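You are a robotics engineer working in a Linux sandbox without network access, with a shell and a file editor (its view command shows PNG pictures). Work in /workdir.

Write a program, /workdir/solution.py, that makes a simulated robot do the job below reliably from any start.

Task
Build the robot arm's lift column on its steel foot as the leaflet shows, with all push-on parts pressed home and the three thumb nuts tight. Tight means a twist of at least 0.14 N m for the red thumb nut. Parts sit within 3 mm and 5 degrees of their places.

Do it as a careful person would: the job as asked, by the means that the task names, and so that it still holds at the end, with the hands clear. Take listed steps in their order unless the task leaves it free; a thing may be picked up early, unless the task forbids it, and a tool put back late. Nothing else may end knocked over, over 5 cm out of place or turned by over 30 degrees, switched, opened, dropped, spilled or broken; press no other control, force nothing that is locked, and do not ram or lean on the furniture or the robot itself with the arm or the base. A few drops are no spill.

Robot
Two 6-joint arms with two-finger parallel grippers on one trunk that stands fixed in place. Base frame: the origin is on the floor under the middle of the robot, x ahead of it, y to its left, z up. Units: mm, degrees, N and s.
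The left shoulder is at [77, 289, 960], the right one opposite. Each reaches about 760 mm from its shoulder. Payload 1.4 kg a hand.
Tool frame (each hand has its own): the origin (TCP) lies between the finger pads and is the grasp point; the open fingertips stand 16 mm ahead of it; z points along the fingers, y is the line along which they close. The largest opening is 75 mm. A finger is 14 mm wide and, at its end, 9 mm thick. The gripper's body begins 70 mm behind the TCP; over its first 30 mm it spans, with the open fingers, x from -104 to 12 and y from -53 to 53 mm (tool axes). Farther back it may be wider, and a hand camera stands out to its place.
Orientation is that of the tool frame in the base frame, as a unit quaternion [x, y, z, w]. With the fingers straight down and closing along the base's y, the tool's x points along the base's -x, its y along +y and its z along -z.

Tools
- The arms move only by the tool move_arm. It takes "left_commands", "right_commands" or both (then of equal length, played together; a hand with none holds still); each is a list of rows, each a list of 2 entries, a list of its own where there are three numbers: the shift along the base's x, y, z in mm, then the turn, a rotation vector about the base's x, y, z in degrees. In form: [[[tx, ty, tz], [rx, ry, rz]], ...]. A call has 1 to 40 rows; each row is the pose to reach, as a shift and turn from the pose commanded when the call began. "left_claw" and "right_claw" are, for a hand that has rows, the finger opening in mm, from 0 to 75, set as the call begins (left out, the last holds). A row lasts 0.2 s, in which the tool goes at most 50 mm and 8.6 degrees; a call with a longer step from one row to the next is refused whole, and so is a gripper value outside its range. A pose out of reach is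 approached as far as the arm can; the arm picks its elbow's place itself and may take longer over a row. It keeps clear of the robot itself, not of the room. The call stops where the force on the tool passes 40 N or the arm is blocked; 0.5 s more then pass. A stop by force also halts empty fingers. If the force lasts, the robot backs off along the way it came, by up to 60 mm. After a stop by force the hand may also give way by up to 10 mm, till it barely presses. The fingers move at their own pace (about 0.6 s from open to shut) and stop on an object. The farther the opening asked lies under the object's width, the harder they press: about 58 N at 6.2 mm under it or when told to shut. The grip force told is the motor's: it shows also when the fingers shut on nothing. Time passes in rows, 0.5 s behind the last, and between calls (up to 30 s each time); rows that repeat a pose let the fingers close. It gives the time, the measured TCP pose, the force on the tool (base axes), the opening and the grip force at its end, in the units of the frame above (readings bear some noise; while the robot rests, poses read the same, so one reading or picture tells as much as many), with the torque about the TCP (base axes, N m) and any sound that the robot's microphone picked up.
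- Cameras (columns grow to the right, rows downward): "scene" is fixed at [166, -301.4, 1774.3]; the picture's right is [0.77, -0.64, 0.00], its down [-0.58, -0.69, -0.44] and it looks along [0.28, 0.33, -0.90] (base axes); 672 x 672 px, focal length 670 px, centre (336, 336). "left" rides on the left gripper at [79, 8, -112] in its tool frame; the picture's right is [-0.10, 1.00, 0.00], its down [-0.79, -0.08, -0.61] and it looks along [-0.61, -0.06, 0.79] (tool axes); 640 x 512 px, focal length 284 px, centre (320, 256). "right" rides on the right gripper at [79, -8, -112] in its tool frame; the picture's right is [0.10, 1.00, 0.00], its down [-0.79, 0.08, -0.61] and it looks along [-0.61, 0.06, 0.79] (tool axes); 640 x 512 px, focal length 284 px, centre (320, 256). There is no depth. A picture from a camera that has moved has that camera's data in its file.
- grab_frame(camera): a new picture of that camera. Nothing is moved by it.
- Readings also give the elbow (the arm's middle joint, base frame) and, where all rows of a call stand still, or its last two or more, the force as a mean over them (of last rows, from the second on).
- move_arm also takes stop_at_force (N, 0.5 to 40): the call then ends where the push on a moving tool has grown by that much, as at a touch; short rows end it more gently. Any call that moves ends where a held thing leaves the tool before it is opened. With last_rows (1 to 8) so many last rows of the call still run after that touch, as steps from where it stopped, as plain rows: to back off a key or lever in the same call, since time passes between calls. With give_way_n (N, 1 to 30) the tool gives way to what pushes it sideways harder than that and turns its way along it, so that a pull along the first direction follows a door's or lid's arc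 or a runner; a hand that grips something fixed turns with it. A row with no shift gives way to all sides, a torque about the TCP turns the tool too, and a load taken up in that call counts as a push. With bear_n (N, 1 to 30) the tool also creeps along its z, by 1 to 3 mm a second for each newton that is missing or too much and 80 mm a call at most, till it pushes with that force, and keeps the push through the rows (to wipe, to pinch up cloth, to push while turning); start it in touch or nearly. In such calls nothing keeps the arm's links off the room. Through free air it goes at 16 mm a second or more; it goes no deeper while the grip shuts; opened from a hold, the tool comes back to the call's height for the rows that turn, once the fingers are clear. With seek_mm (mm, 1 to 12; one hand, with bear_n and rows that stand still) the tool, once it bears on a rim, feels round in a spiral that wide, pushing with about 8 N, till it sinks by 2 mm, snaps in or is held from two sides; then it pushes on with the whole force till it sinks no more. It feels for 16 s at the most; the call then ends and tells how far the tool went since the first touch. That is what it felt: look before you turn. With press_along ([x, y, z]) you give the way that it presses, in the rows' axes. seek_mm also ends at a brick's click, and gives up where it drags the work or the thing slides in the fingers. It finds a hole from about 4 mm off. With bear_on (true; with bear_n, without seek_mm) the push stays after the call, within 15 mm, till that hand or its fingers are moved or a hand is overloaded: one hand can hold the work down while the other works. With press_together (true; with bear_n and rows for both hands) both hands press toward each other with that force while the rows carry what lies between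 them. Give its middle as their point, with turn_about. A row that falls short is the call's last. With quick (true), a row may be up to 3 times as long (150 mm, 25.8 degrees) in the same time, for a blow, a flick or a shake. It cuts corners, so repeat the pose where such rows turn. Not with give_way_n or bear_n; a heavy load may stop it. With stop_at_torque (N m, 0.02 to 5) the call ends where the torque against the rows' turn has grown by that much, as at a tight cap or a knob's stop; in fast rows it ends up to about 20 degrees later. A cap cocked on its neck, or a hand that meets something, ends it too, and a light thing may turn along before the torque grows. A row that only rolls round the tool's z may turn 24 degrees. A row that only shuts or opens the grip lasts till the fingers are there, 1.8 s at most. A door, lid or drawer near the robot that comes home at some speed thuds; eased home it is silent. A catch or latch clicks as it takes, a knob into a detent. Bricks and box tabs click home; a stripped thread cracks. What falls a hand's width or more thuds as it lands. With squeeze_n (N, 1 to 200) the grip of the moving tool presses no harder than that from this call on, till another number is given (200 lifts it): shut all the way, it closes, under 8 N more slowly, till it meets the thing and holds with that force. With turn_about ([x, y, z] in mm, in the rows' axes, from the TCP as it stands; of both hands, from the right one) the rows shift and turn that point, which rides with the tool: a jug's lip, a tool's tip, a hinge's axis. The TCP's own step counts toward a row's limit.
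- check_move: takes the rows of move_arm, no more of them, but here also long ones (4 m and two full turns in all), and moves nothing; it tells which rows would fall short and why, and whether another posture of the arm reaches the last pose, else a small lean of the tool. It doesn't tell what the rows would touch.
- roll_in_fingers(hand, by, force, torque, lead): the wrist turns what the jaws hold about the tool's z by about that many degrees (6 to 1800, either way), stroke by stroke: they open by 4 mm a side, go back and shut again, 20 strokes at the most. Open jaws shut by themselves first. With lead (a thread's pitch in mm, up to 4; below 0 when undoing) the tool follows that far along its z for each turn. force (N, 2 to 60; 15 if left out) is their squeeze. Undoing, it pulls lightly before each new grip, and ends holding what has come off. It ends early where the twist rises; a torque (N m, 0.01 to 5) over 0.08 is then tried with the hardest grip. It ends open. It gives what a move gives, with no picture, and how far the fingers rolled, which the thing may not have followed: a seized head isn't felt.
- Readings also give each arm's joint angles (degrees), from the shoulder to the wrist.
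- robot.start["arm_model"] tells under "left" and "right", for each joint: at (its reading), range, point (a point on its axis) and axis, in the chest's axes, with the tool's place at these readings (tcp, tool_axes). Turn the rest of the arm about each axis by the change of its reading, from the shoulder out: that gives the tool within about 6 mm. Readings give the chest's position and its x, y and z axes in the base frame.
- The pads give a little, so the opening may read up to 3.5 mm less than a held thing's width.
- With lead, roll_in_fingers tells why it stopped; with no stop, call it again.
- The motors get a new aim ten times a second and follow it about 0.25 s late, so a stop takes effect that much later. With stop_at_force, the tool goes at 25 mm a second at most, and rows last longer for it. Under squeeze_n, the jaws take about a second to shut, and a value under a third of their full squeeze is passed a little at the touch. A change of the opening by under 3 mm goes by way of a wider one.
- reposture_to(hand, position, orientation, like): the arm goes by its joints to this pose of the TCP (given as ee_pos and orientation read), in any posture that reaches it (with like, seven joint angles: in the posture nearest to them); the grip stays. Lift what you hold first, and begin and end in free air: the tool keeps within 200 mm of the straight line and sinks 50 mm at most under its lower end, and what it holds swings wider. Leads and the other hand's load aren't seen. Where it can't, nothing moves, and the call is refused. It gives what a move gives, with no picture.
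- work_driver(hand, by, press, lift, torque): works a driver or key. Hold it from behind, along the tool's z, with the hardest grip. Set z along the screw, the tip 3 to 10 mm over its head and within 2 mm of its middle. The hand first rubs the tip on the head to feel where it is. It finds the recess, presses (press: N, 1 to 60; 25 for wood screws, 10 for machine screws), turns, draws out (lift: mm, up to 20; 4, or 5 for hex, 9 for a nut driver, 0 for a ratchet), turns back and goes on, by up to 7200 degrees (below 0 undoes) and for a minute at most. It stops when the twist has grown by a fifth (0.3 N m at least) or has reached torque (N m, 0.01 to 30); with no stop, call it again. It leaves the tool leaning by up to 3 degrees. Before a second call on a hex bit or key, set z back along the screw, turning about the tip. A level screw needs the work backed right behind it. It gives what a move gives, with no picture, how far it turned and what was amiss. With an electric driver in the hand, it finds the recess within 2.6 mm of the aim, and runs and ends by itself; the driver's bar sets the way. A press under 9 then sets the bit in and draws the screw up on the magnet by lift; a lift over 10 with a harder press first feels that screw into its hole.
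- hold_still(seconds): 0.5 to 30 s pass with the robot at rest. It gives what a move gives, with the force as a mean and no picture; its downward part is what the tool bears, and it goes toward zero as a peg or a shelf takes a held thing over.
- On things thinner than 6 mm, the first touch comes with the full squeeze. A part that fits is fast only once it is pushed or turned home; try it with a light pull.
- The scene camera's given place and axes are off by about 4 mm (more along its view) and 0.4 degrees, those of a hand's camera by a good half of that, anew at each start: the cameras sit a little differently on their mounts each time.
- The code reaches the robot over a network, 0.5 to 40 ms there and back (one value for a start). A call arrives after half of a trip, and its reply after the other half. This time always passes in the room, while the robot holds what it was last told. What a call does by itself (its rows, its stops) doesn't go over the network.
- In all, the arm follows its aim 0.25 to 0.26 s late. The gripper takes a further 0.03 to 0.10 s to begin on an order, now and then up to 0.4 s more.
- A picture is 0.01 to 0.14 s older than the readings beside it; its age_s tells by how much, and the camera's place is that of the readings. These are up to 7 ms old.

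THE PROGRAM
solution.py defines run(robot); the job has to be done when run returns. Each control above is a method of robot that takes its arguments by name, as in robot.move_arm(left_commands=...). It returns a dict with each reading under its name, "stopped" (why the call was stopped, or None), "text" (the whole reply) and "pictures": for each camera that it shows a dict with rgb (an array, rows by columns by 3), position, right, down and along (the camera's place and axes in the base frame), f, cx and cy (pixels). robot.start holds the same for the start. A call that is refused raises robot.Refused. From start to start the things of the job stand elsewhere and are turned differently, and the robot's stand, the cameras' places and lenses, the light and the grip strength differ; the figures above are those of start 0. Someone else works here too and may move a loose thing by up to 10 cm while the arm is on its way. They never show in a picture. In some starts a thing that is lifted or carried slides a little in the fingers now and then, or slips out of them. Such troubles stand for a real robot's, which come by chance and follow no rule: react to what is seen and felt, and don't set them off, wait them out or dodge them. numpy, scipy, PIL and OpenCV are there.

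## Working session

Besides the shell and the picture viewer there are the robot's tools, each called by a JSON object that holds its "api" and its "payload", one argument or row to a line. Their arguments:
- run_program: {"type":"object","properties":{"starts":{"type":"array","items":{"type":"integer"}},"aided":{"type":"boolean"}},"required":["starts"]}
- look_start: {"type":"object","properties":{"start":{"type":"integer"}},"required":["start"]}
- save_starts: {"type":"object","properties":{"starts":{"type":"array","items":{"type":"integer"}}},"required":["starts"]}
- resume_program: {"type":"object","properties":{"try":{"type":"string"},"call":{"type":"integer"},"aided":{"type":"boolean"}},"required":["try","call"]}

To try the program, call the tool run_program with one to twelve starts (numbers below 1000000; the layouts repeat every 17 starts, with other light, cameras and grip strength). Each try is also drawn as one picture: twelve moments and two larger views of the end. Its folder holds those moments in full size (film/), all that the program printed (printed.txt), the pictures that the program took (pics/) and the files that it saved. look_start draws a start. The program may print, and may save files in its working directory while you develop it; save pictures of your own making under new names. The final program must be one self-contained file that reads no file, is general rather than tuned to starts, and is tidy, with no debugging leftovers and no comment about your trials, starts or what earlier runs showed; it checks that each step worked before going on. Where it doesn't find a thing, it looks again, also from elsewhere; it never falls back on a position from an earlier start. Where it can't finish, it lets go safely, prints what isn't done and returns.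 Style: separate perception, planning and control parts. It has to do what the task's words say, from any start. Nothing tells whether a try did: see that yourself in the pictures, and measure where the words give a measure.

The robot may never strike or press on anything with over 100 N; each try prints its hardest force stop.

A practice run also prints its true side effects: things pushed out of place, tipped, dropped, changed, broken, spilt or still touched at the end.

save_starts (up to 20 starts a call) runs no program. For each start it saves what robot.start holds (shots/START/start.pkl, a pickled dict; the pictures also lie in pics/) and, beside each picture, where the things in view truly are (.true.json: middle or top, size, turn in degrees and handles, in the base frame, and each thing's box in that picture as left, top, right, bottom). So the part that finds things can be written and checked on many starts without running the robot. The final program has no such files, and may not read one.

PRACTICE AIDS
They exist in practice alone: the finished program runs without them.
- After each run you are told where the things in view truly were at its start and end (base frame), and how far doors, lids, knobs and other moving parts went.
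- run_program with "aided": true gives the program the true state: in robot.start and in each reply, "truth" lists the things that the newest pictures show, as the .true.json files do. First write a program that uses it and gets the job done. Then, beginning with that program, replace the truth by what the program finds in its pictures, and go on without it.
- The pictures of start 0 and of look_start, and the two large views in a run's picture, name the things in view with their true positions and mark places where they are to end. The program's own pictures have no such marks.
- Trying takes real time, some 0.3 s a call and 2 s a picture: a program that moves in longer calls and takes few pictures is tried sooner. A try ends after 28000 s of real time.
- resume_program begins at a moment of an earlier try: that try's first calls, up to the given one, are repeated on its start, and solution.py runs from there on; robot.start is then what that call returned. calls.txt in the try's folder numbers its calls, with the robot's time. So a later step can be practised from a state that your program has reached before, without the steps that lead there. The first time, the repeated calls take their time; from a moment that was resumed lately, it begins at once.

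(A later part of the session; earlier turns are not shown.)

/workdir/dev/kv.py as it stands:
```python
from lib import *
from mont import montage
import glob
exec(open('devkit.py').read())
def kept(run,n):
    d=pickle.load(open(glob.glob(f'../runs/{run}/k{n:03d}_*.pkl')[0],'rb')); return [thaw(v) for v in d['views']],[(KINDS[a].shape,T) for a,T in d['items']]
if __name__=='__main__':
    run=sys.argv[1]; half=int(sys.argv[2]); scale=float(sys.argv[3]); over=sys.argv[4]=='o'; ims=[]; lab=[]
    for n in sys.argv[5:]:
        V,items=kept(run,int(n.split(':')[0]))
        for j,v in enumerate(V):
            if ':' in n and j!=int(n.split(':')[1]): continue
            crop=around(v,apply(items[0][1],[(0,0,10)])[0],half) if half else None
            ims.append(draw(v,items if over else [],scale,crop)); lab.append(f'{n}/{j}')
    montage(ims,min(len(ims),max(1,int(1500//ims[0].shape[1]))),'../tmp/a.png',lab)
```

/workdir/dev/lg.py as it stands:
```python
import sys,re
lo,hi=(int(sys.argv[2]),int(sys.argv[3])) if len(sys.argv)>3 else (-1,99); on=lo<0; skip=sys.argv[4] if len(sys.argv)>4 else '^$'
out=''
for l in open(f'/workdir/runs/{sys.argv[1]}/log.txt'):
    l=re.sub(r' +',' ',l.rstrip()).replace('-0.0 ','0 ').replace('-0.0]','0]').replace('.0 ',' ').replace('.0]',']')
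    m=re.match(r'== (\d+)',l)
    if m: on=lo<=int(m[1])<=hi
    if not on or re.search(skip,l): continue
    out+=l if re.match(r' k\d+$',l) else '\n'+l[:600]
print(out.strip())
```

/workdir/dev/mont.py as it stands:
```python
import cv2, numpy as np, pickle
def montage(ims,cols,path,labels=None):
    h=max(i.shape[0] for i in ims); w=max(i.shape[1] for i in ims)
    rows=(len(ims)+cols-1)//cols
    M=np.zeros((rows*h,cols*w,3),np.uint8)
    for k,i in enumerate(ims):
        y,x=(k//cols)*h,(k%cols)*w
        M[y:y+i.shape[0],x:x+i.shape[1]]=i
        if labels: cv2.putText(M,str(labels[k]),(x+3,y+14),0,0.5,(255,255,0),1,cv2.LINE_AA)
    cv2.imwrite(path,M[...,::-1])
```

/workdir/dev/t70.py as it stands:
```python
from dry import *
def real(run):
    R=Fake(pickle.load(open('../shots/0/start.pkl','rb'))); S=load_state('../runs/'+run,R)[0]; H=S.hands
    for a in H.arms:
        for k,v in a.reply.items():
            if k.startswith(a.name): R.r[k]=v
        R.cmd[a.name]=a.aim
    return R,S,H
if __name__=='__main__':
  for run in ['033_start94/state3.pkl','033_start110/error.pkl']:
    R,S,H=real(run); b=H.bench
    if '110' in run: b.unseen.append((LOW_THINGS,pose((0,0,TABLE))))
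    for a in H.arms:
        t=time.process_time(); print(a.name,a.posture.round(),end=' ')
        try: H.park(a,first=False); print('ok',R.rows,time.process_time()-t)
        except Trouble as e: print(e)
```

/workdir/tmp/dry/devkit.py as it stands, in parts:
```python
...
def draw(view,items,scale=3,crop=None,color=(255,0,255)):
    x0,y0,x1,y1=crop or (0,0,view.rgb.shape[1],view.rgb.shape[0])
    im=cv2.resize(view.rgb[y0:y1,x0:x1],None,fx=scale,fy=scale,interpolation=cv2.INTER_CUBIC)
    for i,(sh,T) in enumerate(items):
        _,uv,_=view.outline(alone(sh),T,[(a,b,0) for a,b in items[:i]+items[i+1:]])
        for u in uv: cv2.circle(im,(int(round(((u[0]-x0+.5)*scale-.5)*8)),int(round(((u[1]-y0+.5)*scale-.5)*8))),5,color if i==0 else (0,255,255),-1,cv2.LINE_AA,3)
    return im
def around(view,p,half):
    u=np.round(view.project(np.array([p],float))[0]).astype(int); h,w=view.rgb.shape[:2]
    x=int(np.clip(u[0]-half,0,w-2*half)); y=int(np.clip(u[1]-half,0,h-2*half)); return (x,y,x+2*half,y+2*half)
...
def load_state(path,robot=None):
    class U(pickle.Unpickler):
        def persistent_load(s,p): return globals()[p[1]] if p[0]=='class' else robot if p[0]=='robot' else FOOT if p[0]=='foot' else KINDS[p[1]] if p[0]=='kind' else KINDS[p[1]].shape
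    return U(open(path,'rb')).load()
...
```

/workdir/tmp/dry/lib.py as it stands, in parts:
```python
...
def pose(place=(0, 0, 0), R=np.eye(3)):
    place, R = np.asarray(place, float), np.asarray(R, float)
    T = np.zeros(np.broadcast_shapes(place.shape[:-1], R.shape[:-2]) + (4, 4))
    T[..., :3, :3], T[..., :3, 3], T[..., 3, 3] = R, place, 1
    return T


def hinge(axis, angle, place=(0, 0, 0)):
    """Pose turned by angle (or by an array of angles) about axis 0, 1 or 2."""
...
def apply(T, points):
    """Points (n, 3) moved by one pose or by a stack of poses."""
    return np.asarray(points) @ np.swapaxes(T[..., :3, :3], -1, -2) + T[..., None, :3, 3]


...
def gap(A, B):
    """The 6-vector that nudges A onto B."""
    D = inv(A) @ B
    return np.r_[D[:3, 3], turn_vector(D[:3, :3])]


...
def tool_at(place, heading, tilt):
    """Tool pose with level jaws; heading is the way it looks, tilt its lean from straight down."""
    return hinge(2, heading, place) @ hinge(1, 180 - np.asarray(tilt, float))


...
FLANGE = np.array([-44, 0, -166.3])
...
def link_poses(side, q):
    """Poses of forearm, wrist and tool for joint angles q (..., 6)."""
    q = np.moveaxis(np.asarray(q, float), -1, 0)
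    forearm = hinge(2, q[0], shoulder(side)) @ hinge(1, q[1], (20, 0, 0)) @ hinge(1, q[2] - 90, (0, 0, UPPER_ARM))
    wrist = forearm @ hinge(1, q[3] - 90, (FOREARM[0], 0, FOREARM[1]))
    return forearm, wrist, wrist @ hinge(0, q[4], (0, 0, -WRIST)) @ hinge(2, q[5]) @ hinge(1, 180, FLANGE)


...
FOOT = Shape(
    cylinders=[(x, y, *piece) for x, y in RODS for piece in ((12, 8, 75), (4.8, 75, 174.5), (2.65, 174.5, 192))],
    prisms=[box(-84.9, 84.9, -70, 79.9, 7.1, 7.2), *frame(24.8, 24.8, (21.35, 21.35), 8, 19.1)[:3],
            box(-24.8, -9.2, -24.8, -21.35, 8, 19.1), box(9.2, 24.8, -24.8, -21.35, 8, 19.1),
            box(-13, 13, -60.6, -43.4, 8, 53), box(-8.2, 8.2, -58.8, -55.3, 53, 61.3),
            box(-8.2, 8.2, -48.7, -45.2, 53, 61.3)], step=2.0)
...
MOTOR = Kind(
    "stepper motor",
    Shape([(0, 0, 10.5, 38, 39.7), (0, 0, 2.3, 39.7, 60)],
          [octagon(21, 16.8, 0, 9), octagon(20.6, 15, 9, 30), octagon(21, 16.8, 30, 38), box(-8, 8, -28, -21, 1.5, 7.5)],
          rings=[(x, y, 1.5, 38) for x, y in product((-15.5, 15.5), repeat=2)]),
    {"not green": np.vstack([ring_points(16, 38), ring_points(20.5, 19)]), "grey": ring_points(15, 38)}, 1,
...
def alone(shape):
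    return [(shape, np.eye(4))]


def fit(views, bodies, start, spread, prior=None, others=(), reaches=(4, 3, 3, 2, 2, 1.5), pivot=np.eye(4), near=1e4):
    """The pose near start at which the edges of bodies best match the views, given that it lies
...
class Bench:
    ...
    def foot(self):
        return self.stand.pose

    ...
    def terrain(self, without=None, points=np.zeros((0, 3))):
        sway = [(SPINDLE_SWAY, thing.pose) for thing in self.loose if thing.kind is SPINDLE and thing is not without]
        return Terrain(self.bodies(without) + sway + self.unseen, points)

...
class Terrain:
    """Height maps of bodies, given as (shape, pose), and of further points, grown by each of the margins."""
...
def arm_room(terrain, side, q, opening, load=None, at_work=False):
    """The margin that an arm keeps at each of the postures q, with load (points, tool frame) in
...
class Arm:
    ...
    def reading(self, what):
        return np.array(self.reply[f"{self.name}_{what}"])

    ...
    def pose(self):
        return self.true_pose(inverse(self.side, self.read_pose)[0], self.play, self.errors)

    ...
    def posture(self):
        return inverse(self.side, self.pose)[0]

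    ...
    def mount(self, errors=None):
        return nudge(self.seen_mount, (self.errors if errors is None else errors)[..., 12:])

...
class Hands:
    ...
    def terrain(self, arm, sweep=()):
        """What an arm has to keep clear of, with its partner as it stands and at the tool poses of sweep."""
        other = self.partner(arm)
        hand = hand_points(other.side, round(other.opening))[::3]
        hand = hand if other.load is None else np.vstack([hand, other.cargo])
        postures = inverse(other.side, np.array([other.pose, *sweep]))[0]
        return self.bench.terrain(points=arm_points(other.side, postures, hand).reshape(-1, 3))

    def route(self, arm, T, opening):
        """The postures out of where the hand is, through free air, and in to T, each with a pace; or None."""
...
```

```bash
cd /workdir/dev; python lg.py 036_start127 0 1 | cut -c1-250; python lg.py 036_start112 0 1 | cut -c1-250 | head -48
```

```text
== 0 stepper motor (0, 0, 8) call 34 t 88.4 cpu 50
 plan False left merit 17 tilt 24 grip (0,0,24) 42 drop 0 stroke 0 slant () t 88.4 stepper motor
 pick fit 0.86 [0.9 0.1 -0.3 0.4 0 -0.2] k1
 pick fit 0.85 [1.2 0.1 -0.3 -0.1 -0.1 -0.1] k2
 hold [0 -0.6 -0.9 0.6 0 0]
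 shut c42 F [3.2 -1.6 2.5] w 41.5
 set down c46 d [-3.5 1] F [-2.8 1.4 -2.6] w 41.5 stopped in row 3 (left hand): the force on the too
 plan True left merit 26.4 tilt 60 grip (0,-14,29) 42 drop 0 stroke 0 slant () t 128.9 stepper motor
 pick fit 0.85 [-1.6 -3 -3 0.2 -0.2 0.5] k3
 pick fit 0.86 [-0.3 -0.6 0.7 0 -0.1 0.5] k4
 hold [0 1.2 1.3 0.4 0 0]
 shut c54 F [1.2 -0.5 -0.4] w 41.8
 vantage 0.77 8
 anchor (0.82,0.75) [1.2 1.6 0] [0.5 -0.3 0.6] held 0.84 [-0.6 0.1 -0.5 -0.2 0.6 -0.8] slid 0.84 [-0.6 0.1 -0.5 -0.2 0.6 -0.8] k5
 off [-2.5 1 11.4 0.2 0.9 -1.6] truth ([-1.9 0.5],[27 87],-1,1)
 anchor (0.84,0.77) [1.3 1.5 0.3] [0.5 -0.3 0.6] held 0.68 [-1.4 -0.1 -0.5 0 0.6 -0.7] slid 0.69 [-1.3 -0.2 -0.6 0.1 0.7 -0.4] k6
 off [0 0.1 -0.3 0.2 0.1 0.4] truth ([-0.1 0.5],[15 75],1,0)
 5:5.5 [0 0.1] -1.70 ; -2:-1 [0 -0.3] -1.30 ; anchor (0.78,0.79) [1.6 1.9 0.6] [0.4 -0.5 0.6] k7
 on column -0.30 [-0.2 0.3 -0.4 0.1 0.1 0.1] 0.77 1.00 289
 seen at -0.36 0.88 truth ([0 0.5],[0 60],0,0)
 foot 0.77 643 [2.1 -1.9 -0.7 -0.1 -0.1 -0.2] ([448 60 838],-90.0,0)
== 1 limit switch (0, -52, 56) call 70 t 165.1 cpu 77
 plan True right merit 28.6 tilt 32 grip (0,0,13.5) 19.4 drop 0 stroke 0 slant () t 165.1 limit switch
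 pick fit 0.89 [-0.1 0.5 0.2 0 0 0.2] k8
 pick fit 0.80 [-0.5 0.3 0 0 -0.1 0] k9
 hold [0 0.6 -0.6 0 0 0]
 shut c78 F [1 0.4 -0.3] w 18.5
 vantage 0.41 6
 anchor (0.80,0.82) [0.6 0.5 0] [-0.5 -1.8 0.6] held 0.70 [-1.7 0.1 0.5 0 -0.2 -0.1] slid 0.73 [-1.3 0.1 1.4 0 -0.1 -0.1] k10
 off [-2 -2.1 9.5 0.1 0 0.2] truth ([-2 -1],[20 46],1,0)
 anchor (0.78,0.83) [0.6 -0.3 -0.4] [-0.5 -1.7 0.4] held 0.72 [-1.4 0.1 0.4 0.1 -0.1 0] slid 0.77 [-1.1 0.1 1.1 0 0.2 -0.1] k11
 off [0.3 1 -1.1 0.3 -0.1 0] truth ([0 2],[10 36],1,0)
 0:2.8 [-0.1 -0.4] 5.1 ; bear 6 at -0.8 c89 d [-0.5 -0.8] F [0.2 1.3 6] w 18.5
 bear 11 at -3.3 c90 d [-1.1 -0.9] F [-3.2 -3.2 10.2] w 18.5 snap
 anchor (0.80,0.83) [0.7 -0.3 -0.4] [-0.4 -1.7 0.7] k12
 on column -0.30 [0 0.1 -0.1 -0.7 0.3 0.4] 0.78 1.00 286
 seen at -0.12 0.88 snap truth ([0 0],[0 27],1,2)
 foot 0.83 1336 [-1.1 -0.7 -0.9 -0.5 -0.1 0.1] ([448 60 838],-90.0,0)
== 0 stepper motor (0, 0, 8) call 41 t 100.4 cpu 59
 plan False left merit 17.7 tilt 8 grip (0,-7,24) 42 drop 0 stroke 0 slant () t 100.4 stepper motor
 pick fit 0.79 [0.5 0.2 0.4 0.6 0 -0.1] k1
 pick fit 0.80 [0.2 0.1 -0.3 0.2 -0.2 -0.1] k2
 hold [0 1 0.2 1.9 0 0]
 shut c47 F [2.7 -0.8 0.1] w 41.3
 set down c51 d [-0.1 -0.7] F [0.7 -0.5 0.9] w 41.3 stopped in row 5 (left hand): the force on the too
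 plan True left merit 23.6 tilt 56 grip (0,0,24) 42 drop 0 stroke 0 slant () t 148.6 stepper motor
 pick fit 0.68 [0.6 -0.2 0 0.3 0 0.1] k3
 pick fit 0.77 [-0.6 0 0.5 0.3 -0.3 -1.3] k4
 hold [0 0.8 0.4 0.5 0 0]
 shut c59 F [0.1 -0.9 1.2] w 41.5
 vantage 0.63 8
 anchor (0.59,0.86) [0.4 -0.4 -1.4] [0.8 0.5 0.1] held 0.70 [0.1 0.7 -0.3 -0.1 1.4 0.5] slid 0.70 [0.1 0.7 -0.3 -0.1 1.5 0.6] k5
 off [3.2 0.2 13.2 0.2 1 0.2] truth ([4 -0.5],[28 90],0,1)
 anchor (0.63,0.86) [0.8 0 -1.9] [0.9 0.6 0.1] held 0.60 [-0.2 0.2 0.2 0 -0.2 -0.3] slid 0.61 [-0.3 0.2 0.3 -0.1 -0.5 -0.2] k6
 off [1.7 0.1 0.2 1.8 -0.2 -0.5] truth ([1 -0.5],[16 77],0,1)
 anchor (0.59,0.84) [0.3 -0.2 -1.8] [0.9 0.3 0.1] held 0.59 [0 0.2 0.2 -0.1 -0.3 -0.6] slid 0.57 [0.5 0.3 -0.3 -0.1 1.3 -0.5] k7
 off [0.2 0.7 0.7 0.6 -0.1 -0.5] truth ([-0.1 0.5],[16 76],1,1)
 5:7 [0.4 0.1] -0.70 ; -2:0.8 [0.7 -0.2] -1.80 ; bear 10 at -0.8 c75 d [-1.3 0.1] F [2.1 -2.8 1.2] w 41.5
 anchor (0.60,0.85) [1.5 0.3 -1.4] [1.2 0.2 0] k8
 on column -0.30 [0.1 0.4 -0.9 -0.5 -0.1 0.4] 0.66 1.00 235
 seen at -0.89 0.81 truth ([0 0.5],[0 60],0,0)
 foot 0.54 627 [0.5 -1.7 1.1 -0.5 -0.1 -0.3] ([348 10 838],-90.0,0)
== 1 limit switch (0, -52, 56) call 81 t 212.7 cpu 163
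 plan True right merit 28.3 tilt 24 grip (0,0,13.5) 6.9 drop 0 stroke 0 slant () t 212.7 limit switch
 CUT row 3 (row 3: the arm would meet the robot's body; short by 7 mm and 0 degrees)
 CUT row 1 (row 1: the arm would meet the robot's body; short by 9 mm and 0 degrees)
 TROUBLE Trouble("the left arm was stopped: row 1 (row 1: the arm would meet the robot's body; short by 9 mm and 0 degrees)") fit_part:2555>pick:2464>park:1922>travel:1907
 plan True right merit 26.9 tilt 24 grip (5,0,13.5) 6.9 drop 0 stroke 0 slant () t 228.6 limit switch
 CUT row 1 (row 1: the arm would meet the robot's body; short by 8 mm and 0 degrees)
 CUT row 1 (row 1: the arm would meet the robot's body; short by 8 mm and 0 degrees)
 TROUBLE Trouble("the left arm was stopped: row 1 (row 1: the arm would meet the robot's body; short by 8 mm and 0 degrees)") fit_part:2555>pick:2464>park:1922>travel:1907
 plan True right merit 25.3 tilt 24 grip (0,0,13.5) 6.9 drop 0 stroke 0 slant () t 235.4 limit switch
 CUT row 1 (row 1: the arm would meet the robot's body; short by 8 mm and 0 degrees)
 CUT row 1 (row 1: the arm would meet the robot's body; short by 8 mm and 0 degrees)
 TROUBLE Trouble("the left arm was stopped: row 1 (row 1: the arm would meet the robot's body; short by 8 mm and 0 degrees)") fit_part:2555>pick:2464>park:1922>travel:1907
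 plan True right merit 23.9 tilt 24 grip (5,0,13.5) 6.9 drop 0 stroke 0 slant () t 242.2 limit switch
 CUT row 1 (row 1: the arm would meet the robot's body; short by 8 mm and 0 degrees)
 CUT row 1 (row 1: the arm would meet the robot's body; short by 7 mm and 0 degrees)
 TROUBLE Trouble("the left arm was stopped: row 1 (row 1: the arm would meet the robot's body; short by 7 mm and 0 degrees)") fit_part:2555>pick:2464>park:1922>travel:1907
 plan True right merit 22.3 tilt 24 grip (0,0,13.5) 6.9 drop 0 stroke 0 slant () t 249.3 limit switch
 CUT row 1 (row 1: the arm would meet the robot's body; short by 8 mm and 0 degrees)
 CUT row 1 (row 1: the arm would meet the robot's body; short by 8 mm and 0 degrees)
 TROUBLE Trouble("the left arm was stopped: row 1 (row 1: the arm would meet the robot's body; short by 8 mm and 0 degrees)") fit_part:2555>pick:2464>park:1922>travel:1907
 plan False right merit 21.3 tilt 8 grip (0,0,13.5) 6.9 drop 0 stroke 0 slant () t 259.3 limit switch
 CUT row 1 (row 1: the arm would meet the robot's body; short by 8 mm and 0 degrees)
 CUT row 1 (row 1: the arm would meet the robot's body; short by 8 mm and 0 degrees)
```

```bash
cd /workdir/dev; python lg.py 036_start127 2 2 | cut -c1-200 | sed -n '50,400p' | grep -E "^ (plan|off|TROUBLE|hold|set down|foot|SLIP|seen|pick fit)|^ 6:" | awk '/^ 6:/{c++; if(c>2) next} /^ plan/{c=0;o=0} /^ off/{o++; if(o>3) next} {print}' | head -90; grep -h -A12 "== 2 " ../runs/033_start110/log.txt ../runs/036_start100/log.txt | grep -E "plan|off|bear" | cut -c1-170
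```

```text
 6:5.2 [-0.3 -0.8] 0.70 ; bear 6 at -2 c189 d [-1.1 -2.7] F [-4.2 -1.3 8] w 17.1
 6:5.9 [0.9 -0.9] -1.20 ; bear 6 at -2.1 c195 d [-0.1 -4] F [-3.6 -4.1 9.1] w 17.1
 foot 0.57 962 [0.8 0.2 0.6 0.1 0 -0.2] ([448 60 838],-90.0,0)
 TROUBLE Trouble("it doesn't find its way in") fit_part:2559>put_on:2536>run:2138>work_on:2218>pass_gate:2234
 set down c223 d [0.4 0.2] F [0 -0.8 0.9] w 17.1 stopped in row 5 (right hand): the force on the to
 plan True right merit 20.7 tilt 56 grip (0,0,16) 18.7 drop 0 stroke 0 slant () t 537.5 shaft coupler
 pick fit 0.96 [-0.7 0.9 -0.3 -0.1 -0.1 0] k22
 pick fit 0.75 [-0.3 -0.4 -0.3 0 0.2 0] k23
 hold [-0.3 0 -0.6 0 -0.3 0]
 off [-2.5 -0.5 9.6 -0.4 0.7 0] truth ([0 -2],[26 51],0,1)
 off [-0.3 1 0 -0.1 0.3 0] truth ([-1 -1],[16 41],0,0)
 6:6.4 [-1.2 -0.3] 1.30 ; bear 6 at -2.8 c243 d [-2.4 -3.2] F [-1.4 -1.3 6.5] w 16.9
 6:5.9 [-0.3 -0.7] 2.3 ; bear 6 at -3.4 c249 d [-2.5 -4.1] F [-1.7 -1.2 9] w 16.9
 off [-1.9 -2.2 3.2 -0.2 -0.4 0] truth ([2 -1],[17 45],0,6)
 foot 0.59 898 [0.8 0.5 0.7 0.2 0.1 -0.1] ([448 60 838],-90.0,0)
 TROUBLE Trouble("it doesn't find its way in") fit_part:2559>put_on:2536>run:2138>work_on:2218>pass_gate:2234
 set down c356 d [1 0.1] F [-0.9 -0.8 0.9] w 16.9 stopped in row 5 (right hand): the force on the to
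 plan False right merit 19.6 tilt 32 grip (0,0,10) 18.7 drop 0 stroke 0 slant () t 842.9 shaft coupler
 pick fit 0.95 [-1.8 -6.4 -2.1 -0.1 0 0] k31
 pick fit 0.95 [-0.3 2.9 1 0.1 0.1 0] k32
 hold [-0.2 0 0.8 0 0.1 0]
 set down c368 d [0.4 0.3] F [-0.7 -0.2 5.5] w 17.6
 plan True right merit 25.5 tilt -15 grip (0,0,16) 18.7 drop 0 stroke 0 slant () t 881.1 shaft coupler
 pick fit 0.90 [-1.1 -2.8 -0.6 -0.1 0 0] k33
 pick fit 0.88 [0.5 -0.2 -0.2 0 -0.1 0] k34
 hold [0.1 0 -0.2 0 -0.2 0]
 off [-2.1 0.9 12.2 -0.1 -0.1 0] truth ([1 2],[28 53],0,1)
 off [1.4 -1 0.9 -0.2 -0.1 0] truth ([-1 -1],[17 42],0,1)
 off [0.4 -0.2 -0.8 0 0.2 0] truth ([-1 0],[15 40],0,0)
 6:7 [0.4 -0.4] 0.40 ; bear 6 at -2.2 c392 d [-2.2 -1.4] F [2.7 3.3 5.8] w 17.6
 6:7.8 [0.9 -0.2] 0.60 ; bear 6 at -2.3 c398 d [-3 -1.8] F [-2.2 -1.7 4.9] w 17.5
 foot 0.60 1287 [0 0.9 0.3 0 0.1 -0.2] ([448 60 838],-90.0,0)
 TROUBLE Trouble("it doesn't find its way in") fit_part:2559>put_on:2536>run:2138>work_on:2218>pass_gate:2234
 set down c510 d [0.6 0.4] F [-0.8 -0.5 3.5] w 17.1
 plan True left merit 24.1 tilt 56 grip (0,0,16) 18.7 drop 0 stroke 0 slant () t 1193.5 shaft coupler
 pick fit 0.94 [-0.3 -3.8 -1.2 0 0 0] k44
 pick fit 0.57 [-0.1 -0.6 -0.7 -0.2 0.1 0] k45
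 hold [0.9 0 0.7 0 -0.3 0]
 off [0.1 0.4 10.1 0 1 0] truth ([-1 0],[26 52],0,0)
 off [-0.2 0.6 0.5 0 -0.3 0] truth ([-1 0],[17 42],0,1)
 6:6.8 [0.1 0.9] -0.10 ; bear 6 at -3.3 c530 d [-2.7 3.3] F [-3.7 2.5 7.1] w 17.1
 6:4.2 [0 0.6] 1.20 ; bear 6 at -3.3 c536 d [-3.5 3] F [-3.1 1.1 7] w 16.9
 off [-2.8 0.9 2.5 0.3 -0.2 0] truth ([-2 -2],[17 45],0,5)
 TROUBLE Trouble("it doesn't find its way in") fit_part:2559>put_on:2536>run:2138>work_on:2218>pass_gate:2234
 set down c646 d [3.1 -1.4] F [-2.2 2.5 3.7] w 16.9
 plan True right merit 22.5 tilt -15 grip (0,0,16) 18.7 drop 0 stroke 0 slant () t 1516.5 shaft coupler
 pick fit 0.91 [-1.5 -0.5 -0.7 0 -0.1 0] k53
 pick fit 0.89 [0.1 0.1 -0.3 0 0 0] k54
 hold [1.2 0 1 0 -0.1 0]
 off [-2 1.7 11.1 0.2 -0.1 0] truth ([2 2],[27 52],0,0)
 off [1.5 -1 -1.6 0 0 0] truth ([-2 -1],[14 39],0,0)
 off [0.2 -0.8 0.5 0 -0.1 0] truth ([-1 0],[16 41],0,0)
 6:8.5 [0.3 0.4] 1.20 ; bear 6 at -1.4 c672 d [-3.3 0.1] F [1.7 2.7 5.2] w 17.3
 6:8.3 [1.2 0.3] 1.10 ; bear 6 at -1.3 c678 d [-2.6 -1.9] F [3.1 4.8 4.1] w 17.2
 foot 0.60 1276 [-0.2 0.7 0.1 0.1 0.2 -0.2] ([448 60 838],-90.0,0)
 TROUBLE Trouble("it doesn't find its way in") fit_part:2559>put_on:2536>run:2138>work_on:2218>pass_gate:2234
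 SLIP at [483. -96. 775.] None c786 F [-7.7 -2.5 -0.1] w 0.10 thud
 TROUBLE Slipped('it slipped out of the fingers') fit_part:2546>put_back:2519>set_down:2500>travel:1901>follow:1914>run:1788>drive:1799>send:1775>take:1748
 plan False right merit 15 tilt 24 grip (0,0,24) 18.6 drop 0 stroke 0 slant () t 1840.5 rod bearing
 pick fit 0.86 [0.5 -1 0 -0.1 -0.4 0] k64
 pick fit 0.79 [0.1 0.7 0.1 -0.1 -0.4 0] k65
 hold [0.2 0 0.6 0 -1 0]
 set down c805 d [0.1 1] F [1.9 0.7 2] w 17.4 stopped in row 6 (right hand): the force on the to thud
 plan True right merit 97.8 tilt 48 grip (-2.5,0.00,5.2) 18.7 drop 0 stroke 0 slant () t 1880.9 fallen shaft coupler 1 90
 pick fit 0.82 [-0.2 0.8 0.6 0 1.1 -0.1] k66
 pick fit 0.72 [0.1 0 -0.4 -0.1 -1.2 0] k67
 hold [-0.7 0 0.1 0 0 0]
 set down c817 d [0.5 0.2] F [-0.9 -0.6 3.4] w 17.6 thud
 plan True left merit 21.7 tilt 56 grip (0,0,16) 18.7 drop 0 stroke 0 slant () t 1925.4 shaft coupler
 pick fit 0.93 [-0.4 -1.5 -1.3 0 0 0] k68
 pick fit 0.79 [-0.1 -1.3 -0.3 0 0 0] k69
 hold [1 0 0.8 0 -0.4 0]
  plan True right merit 21.2 tilt 56 grip (0,0,16) 18.7 drop 0 stroke 0 slant 0 t 194.5 shaft coupler
  off [1.2 -0.3 11.4 -0.5 0.2 0.0] truth ([0.0 1.0],[28.0 53.0],0,0)
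  plan True right merit 24.3 tilt 56 grip (0,0,16) 18.7 drop 0 stroke 0 slant () t 383.6 shaft coupler
  off [-0.9 -0.1 10.2 0.1 -0.1 0.0] truth ([0.0 -1.0],[26.0 51.0],0,1)
```

```bash
cd /workdir/dev; python kv.py 036_start127 60 3 n 16 17 25 37; grep -A22 "== 2 " ../runs/036_start100/log.txt | grep -E "bear|seen|6:" | cut -c1-170;  grep -A22 "== 2 " ../runs/033_start110/log.txt | grep -E "bear|seen|6:" | cut -c1-170; python lg.py 036_start127 2 2 | cut -c1-200 | sed -n '50,400p' | grep -A5 -m1 "c392"
```

```text
  6:9.5 [1.4 -0.2] 5.4 ;  6:9.8 [1.5 -0.7] 5.3 ;  6:7.3 [0.3 -0.3] 1.60 ;  bear 6 at -1.2 c202 d [-1.1 0.0] F [0.2 -0.7 5.8] w 17.4  snap
  seen at -0.24 0.79 snap truth ([0.0 0.0],[0.0 25.0],0,0)
  6:6.1 [1.5 -0.7] 2.6 ;  bear 6 at -2.0 c114 d [1.1 -1.3] F [1.9 3.0 3.2] w 17.5  snap
  seen at -0.19 0.78 snap truth ([0.0 0.0],[0.0 25.0],0,0)
 6:7 [0.4 -0.4] 0.40 ; bear 6 at -2.2 c392 d [-2.2 -1.4] F [2.7 3.3 5.8] w 17.6
 bear 11 at -3.9 c393 d [-2 -1.9] F [1.6 1.6 10.4] w 17.6
 bear 17 at -5.1 c394 d [-2.7 -2.2] F [-0.2 1.6 14.8] w 17.5
 6:7.8 [0.9 -0.2] 0.60 ; bear 6 at -2.3 c398 d [-3 -1.8] F [-2.2 -1.7 4.9] w 17.5
 bear 11 at -3.8 c399 d [-2.9 -2.2] F [0.4 1.2 10.1] w 17.5
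 bear 17 at -5 c400 d [-3.1 -2.8] F [0.3 0.8 16.4] w 17.1
```

View /workdir/tmp/a.png

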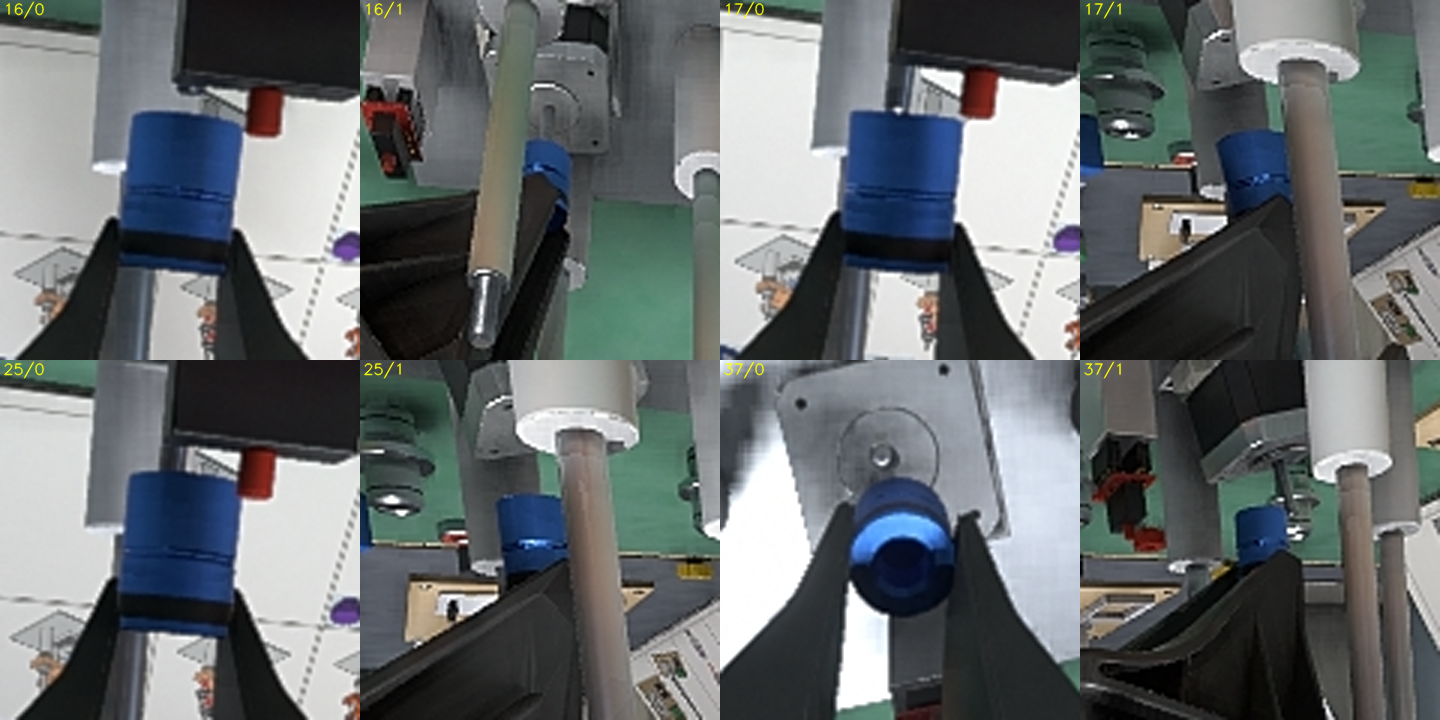

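```bash
cd /workdir/dev; cat > t71.py <<'E'
from kv import *
S=load_state('../runs/036_start127/state2.pkl')[0]; b=S.bench
G=b.foot@pose(MOTOR.seats[0]); ims=[]
for n in (12,16,17,18,25,37):
    V,_=kept('036_start127',n); oth=[(FOOT,b.foot,0.5)]
    best=None
    for lean in (0,6,12):
        T=G@pose((0,21,0))@hinge(0,-lean)@pose((0,-21,0))
        r=fit(V,alone(MOTOR.shape),T,[3,3,3,5,5,2],others=oth,reaches=(6,4,3,2,1.5))
        if best is None or r.quality>best.quality: best=r
    print(n,round(best.quality,2),best.edges,gap(G,best.pose))
    v=V[-1]; ims.append(draw(v,[(MOTOR.shape,G),(FOOT,b.foot)],3,around(v,G[:3,3]+[0,0,35],70)))
montage(ims,3,'../tmp/a.png',list('abcdef'))
E
python t71.py
```

```text
12 0.68 562 [-0.02  0.36 -0.17  0.07 -0.06  0.14]
16 0.72 589 [-0.26  0.2  -0.05 -0.17  0.47  0.38]
17 0.66 739 [ -0.35  -4.83   6.05 -17.47   0.08   0.61]
18 0.67 748 [ -0.66  -4.64   5.98 -17.08   0.29   1.25]
25 0.66 687 [ -0.46  -1.61   5.13 -14.93   0.22   0.63]
37 0.77 685 [ -0.4   -1.19   5.26 -14.51   0.21   0.6 ]
```

```bash
cd /workdir/dev; cat > t72.py <<'E'
from t70 import *
for f in ('state1.pkl','error.pkl'):
    R,S,H=real('036_start112/'+f); a=H.arms[0]; print(f,a.posture.round(1),a.pose[:3,3].round(),a.reading('joint angles'),a.reading('elbow'))
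    T=tool_at((265,470,1050),39,16); legs=H.route(a,T,75); ter=H.terrain(a); body=Terrain([])
    for q,p in legs:
        print('leg',len(q))
        for x in q[:24:2]:
            fo,w,t=link_poses(1,x); print('  ',x.round(),'tcp',t[:3,3].round(),'wrist',w[:3,3].round(),'flange',apply(t,[FLANGE])[0].round(),'cam',(t@a.mount())[:3,3].round(),arm_room(ter,1,x,75),arm_room(body,1,x,75))
E
python t72.py; grep -c "would meet" ../runs/0[23]*/log.txt | grep -v ":0"
```

```text
state1.pkl [-60.7  25.3 128.9  -9.6  46.8  46.8] [338.   7. 815.] [ 60.4  25.3   0.  129.  -10.3 135.8  43.2] [ 124.2  184.9 1199.6]
leg 26
   [-61.  25. 129. -10.  47.  47.] tcp [338.   7. 815.] wrist [ 204.   44. 1004.] flange [225.   7. 944.] cam [202.  12. 809.] [-1] [6]
   [-61.  23. 129.  -6.  47.  48.] tcp [333.   7. 828.] wrist [ 199.   44. 1018.] flange [219.   7. 957.] cam [197.  12. 822.] [-1] [0]
   [-62.  20. 128.  -2.  48.  49.] tcp [328.   7. 841.] wrist [ 195.   43. 1031.] flange [214.   6. 970.] cam [192.  12. 835.] [-1] [-1]
   [-63.  18. 128.   2.  48.  50.] tcp [322.   7. 854.] wrist [ 191.   43. 1045.] flange [209.   6. 983.] cam [187.  12. 848.] [-1] [-1]
   [-64.  15. 127.   5.  49.  51.] tcp [317.   7. 867.] wrist [ 186.   42. 1058.] flange [204.   6. 996.] cam [181.  12. 861.] [-1] [-1]
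   [-65.  13. 126.   9.  49.  52.] tcp [312.   7. 880.] wrist [ 182.   41. 1072.] flange [ 199.    6. 1009.] cam [176.  11. 874.] [-1] [-1]
   [-66.  11. 125.  13.  49.  53.] tcp [307.   7. 893.] wrist [ 178.   41. 1085.] flange [ 193.    6. 1022.] cam [171.  11. 887.] [-1] [-1]
   [-66.   9. 123.  18.  50.  54.] tcp [302.   6. 906.] wrist [ 173.   40. 1099.] flange [ 188.    6. 1035.] cam [166.  11. 900.] [-1] [-1]
   [-67.   8. 122.  22.  50.  55.] tcp [296.   6. 919.] wrist [ 169.   39. 1113.] flange [ 183.    6. 1048.] cam [161.  11. 913.] [-1] [6]
   [-68.   6. 120.  26.  51.  56.] tcp [291.   6. 932.] wrist [ 165.   38. 1126.] flange [ 178.    6. 1061.] cam [155.  11. 926.] [2] [18]
   [-69.   5. 118.  30.  51.  58.] tcp [286.   6. 945.] wrist [ 161.   37. 1140.] flange [ 173.    6. 1074.] cam [150.  11. 939.] [6] [24]
   [-70.   4. 116.  34.  52.  59.] tcp [281.   6. 958.] wrist [ 156.   36. 1153.] flange [ 167.    5. 1087.] cam [145.  11. 952.] [9] [24]
leg 87
   [-71.   3. 111.  42.  51.  61.] tcp [272.   4. 982.] wrist [ 150.   33. 1180.] flange [ 160.    4. 1112.] cam [136.  10. 978.] [18] [18]
   [-71.   3. 108.  45.  50.  60.] tcp [269.  -0. 991.] wrist [ 151.   29. 1192.] flange [ 160.    1. 1124.] cam [133.   8. 990.] [18] [18]
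   [-72.   4. 105.  48.  49.  59.] tcp [ 266.   -3. 1000.] wrist [ 151.   27. 1204.] flange [ 161.   -1. 1136.] cam [ 131.    8. 1003.] [18] [18]
   [-70.   2. 103.  50.  52.  61.] tcp [ 278.    6. 1024.] wrist [ 154.   36. 1220.] flange [ 165.    6. 1153.] cam [ 142.    9. 1019.] [18] [24]
   [-69.  -0. 101.  52.  55.  62.] tcp [ 288.   18. 1048.] wrist [ 156.   46. 1237.] flange [ 168.   14. 1171.] cam [ 153.   13. 1035.] [18] [24]
   [-68.  -2.  99.  54.  58.  64.] tcp [ 297.   31. 1072.] wrist [ 157.   57. 1253.] flange [ 170.   24. 1188.] cam [ 163.   17. 1052.] [18] [24]
   [-67.  -4.  97.  56.  61.  65.] tcp [ 305.   45. 1097.] wrist [ 157.   69. 1269.] flange [ 172.   34. 1205.] cam [ 174.   24. 1069.] [24] [24]
   [-66.  -6.  95.  58.  65.  67.] tcp [ 312.   61. 1121.] wrist [ 157.   82. 1284.] flange [ 173.   46. 1221.] cam [ 183.   31. 1086.] [24] [24]
   [-63.  -6.  95.  59.  63.  65.] tcp [ 320.   73. 1117.] wrist [ 168.   87. 1284.] flange [ 186.   52. 1221.] cam [ 192.   41. 1085.] [24] [24]
   [-60.  -5.  95.  59.  61.  63.] tcp [ 329.   86. 1113.] wrist [ 179.   92. 1285.] flange [ 198.   59. 1221.] cam [ 200.   52. 1085.] [24] [24]
   [-57.  -5.  95.  60.  59.  61.] tcp [ 336.   99. 1109.] wrist [ 190.   99. 1285.] flange [ 210.   67. 1221.] cam [ 207.   62. 1085.] [24] [24]
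   [-54.  -5.  95.  60.  57.  59.] tcp [ 343.  112. 1105.] wrist [ 200.  106. 1285.] flange [ 221.   75. 1221.] cam [ 214.   73. 1085.] [24] [24]
leg 1
   [40. -4. 92. 76. -0. -1.] tcp [ 265.  470. 1050.] wrist [ 247.  455. 1293.] flange [ 262.  468. 1222.] cam [ 177.  409. 1134.] [24] [24]
error.pkl [-62.7  18.3 127.4   0.9  47.9  49.3] [325.   7. 851.] [ 62.6  18.4   0.  127.5   0.3 137.   45.6] [ 106.9  205.1 1212.1]
leg 20
   [-63.  18. 127.   1.  48.  49.] tcp [325.   7. 851.] wrist [ 193.   42. 1042.] flange [212.   6. 980.] cam [189.  11. 846.] [-1] [-1]
   [-63.  16. 127.   5.  48.  50.] tcp [320.   7. 864.] wrist [ 189.   41. 1055.] flange [207.   6. 993.] cam [184.  11. 859.] [-1] [-1]
   [-64.  14. 126.   9.  49.  51.] tcp [315.   7. 877.] wrist [ 185.   41. 1069.] flange [ 202.    5. 1006.] cam [179.  11. 872.] [-1] [-1]
   [-65.  12. 125.  13.  49.  52.] tcp [310.   6. 890.] wrist [ 180.   40. 1083.] flange [ 196.    5. 1019.] cam [174.  11. 885.] [-1] [-1]
   [-66.  10. 123.  17.  50.  54.] tcp [304.   6. 903.] wrist [ 176.   39. 1096.] flange [ 191.    5. 1032.] cam [168.  11. 898.] [-1] [-1]
   [-67.   8. 122.  21.  50.  55.] tcp [299.   6. 916.] wrist [ 172.   38. 1110.] flange [ 186.    5. 1045.] cam [163.  11. 911.] [-1] [6]
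   [-68.   7. 120.  25.  51.  56.] tcp [294.   6. 929.] wrist [ 168.   37. 1123.] flange [ 181.    5. 1058.] cam [158.  11. 924.] [-1] [18]
   [-69.   6. 118.  29.  51.  57.] tcp [289.   6. 942.] wrist [ 163.   36. 1137.] flange [ 176.    5. 1071.] cam [153.  11. 937.] [4] [24]
   [-69.   5. 116.  33.  51.  58.] tcp [284.   6. 955.] wrist [ 159.   35. 1150.] flange [ 170.    5. 1084.] cam [148.  10. 950.] [9] [24]
   [-70.   4. 114.  37.  52.  60.] tcp [278.   6. 968.] wrist [ 155.   34. 1164.] flange [ 165.    5. 1097.] cam [142.  10. 963.] [13] [24]
leg 87
   [-71.   3. 111.  41.  51.  60.] tcp [274.   4. 979.] wrist [ 153.   32. 1177.] flange [ 163.    3. 1110.] cam [138.  10. 976.] [18] [18]
   [-71.   3. 108.  45.  49.  59.] tcp [270.   0. 988.] wrist [ 153.   30. 1190.] flange [ 163.    1. 1123.] cam [134.   9. 990.] [18] [18]
   [-71.   3. 105.  48.  47.  59.] tcp [265.  -3. 998.] wrist [ 153.   28. 1204.] flange [ 162.   -0. 1136.] cam [ 130.   10. 1004.] [18] [18]
   [-71.   3. 102.  51.  48.  59.] tcp [ 270.    1. 1014.] wrist [ 154.   32. 1218.] flange [ 164.    3. 1150.] cam [ 134.   11. 1018.] [18] [18]
   [-70.   1. 101.  52.  52.  61.] tcp [ 282.   12. 1037.] wrist [ 156.   41. 1232.] flange [ 168.   11. 1166.] cam [ 146.   13. 1031.] [18] [24]
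   [-68.  -1.  99.  54.  55.  62.] tcp [ 293.   24. 1060.] wrist [ 158.   52. 1247.] flange [ 171.   19. 1182.] cam [ 158.   16. 1046.] [18] [24]
   [-67.  -3.  98.  55.  59.  64.] tcp [ 302.   38. 1083.] wrist [ 159.   63. 1261.] flange [ 173.   29. 1197.] cam [ 169.   21. 1061.] [24] [24]
   [-66.  -4.  96.  57.  63.  65.] tcp [ 311.   53. 1106.] wrist [ 160.   74. 1275.] flange [ 175.   39. 1212.] cam [ 180.   27. 1076.] [24] [24]
   [-64.  -5.  96.  58.  64.  65.] tcp [ 319.   67. 1116.] wrist [ 165.   83. 1282.] flange [ 182.   48. 1219.] cam [ 190.   36. 1083.] [24] [24]
   [-61.  -5.  95.  58.  62.  63.] tcp [ 327.   80. 1112.] wrist [ 176.   89. 1282.] flange [ 195.   55. 1219.] cam [ 199.   46. 1083.] [24] [24]
   [-58.  -5.  95.  59.  60.  61.] tcp [ 335.   93. 1108.] wrist [ 187.   95. 1282.] flange [ 207.   63. 1219.] cam [ 206.   57. 1083.] [24] [24]
   [-55.  -5.  95.  59.  58.  59.] tcp [ 342.  106. 1104.] wrist [ 198.  102. 1283.] flange [ 219.   71. 1219.] cam [ 213.   68. 1083.] [24] [24]
leg 1
   [40. -4. 92. 76. -0. -1.] tcp [ 265.  470. 1050.] wrist [ 247.  455. 1293.] flange [ 262.  468. 1222.] cam [ 177.  409. 1134.] [24] [24]
../runs/020_start10/log.txt:1
../runs/031_start88/log.txt:3
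../runs/036_start112/log.txt:43
```

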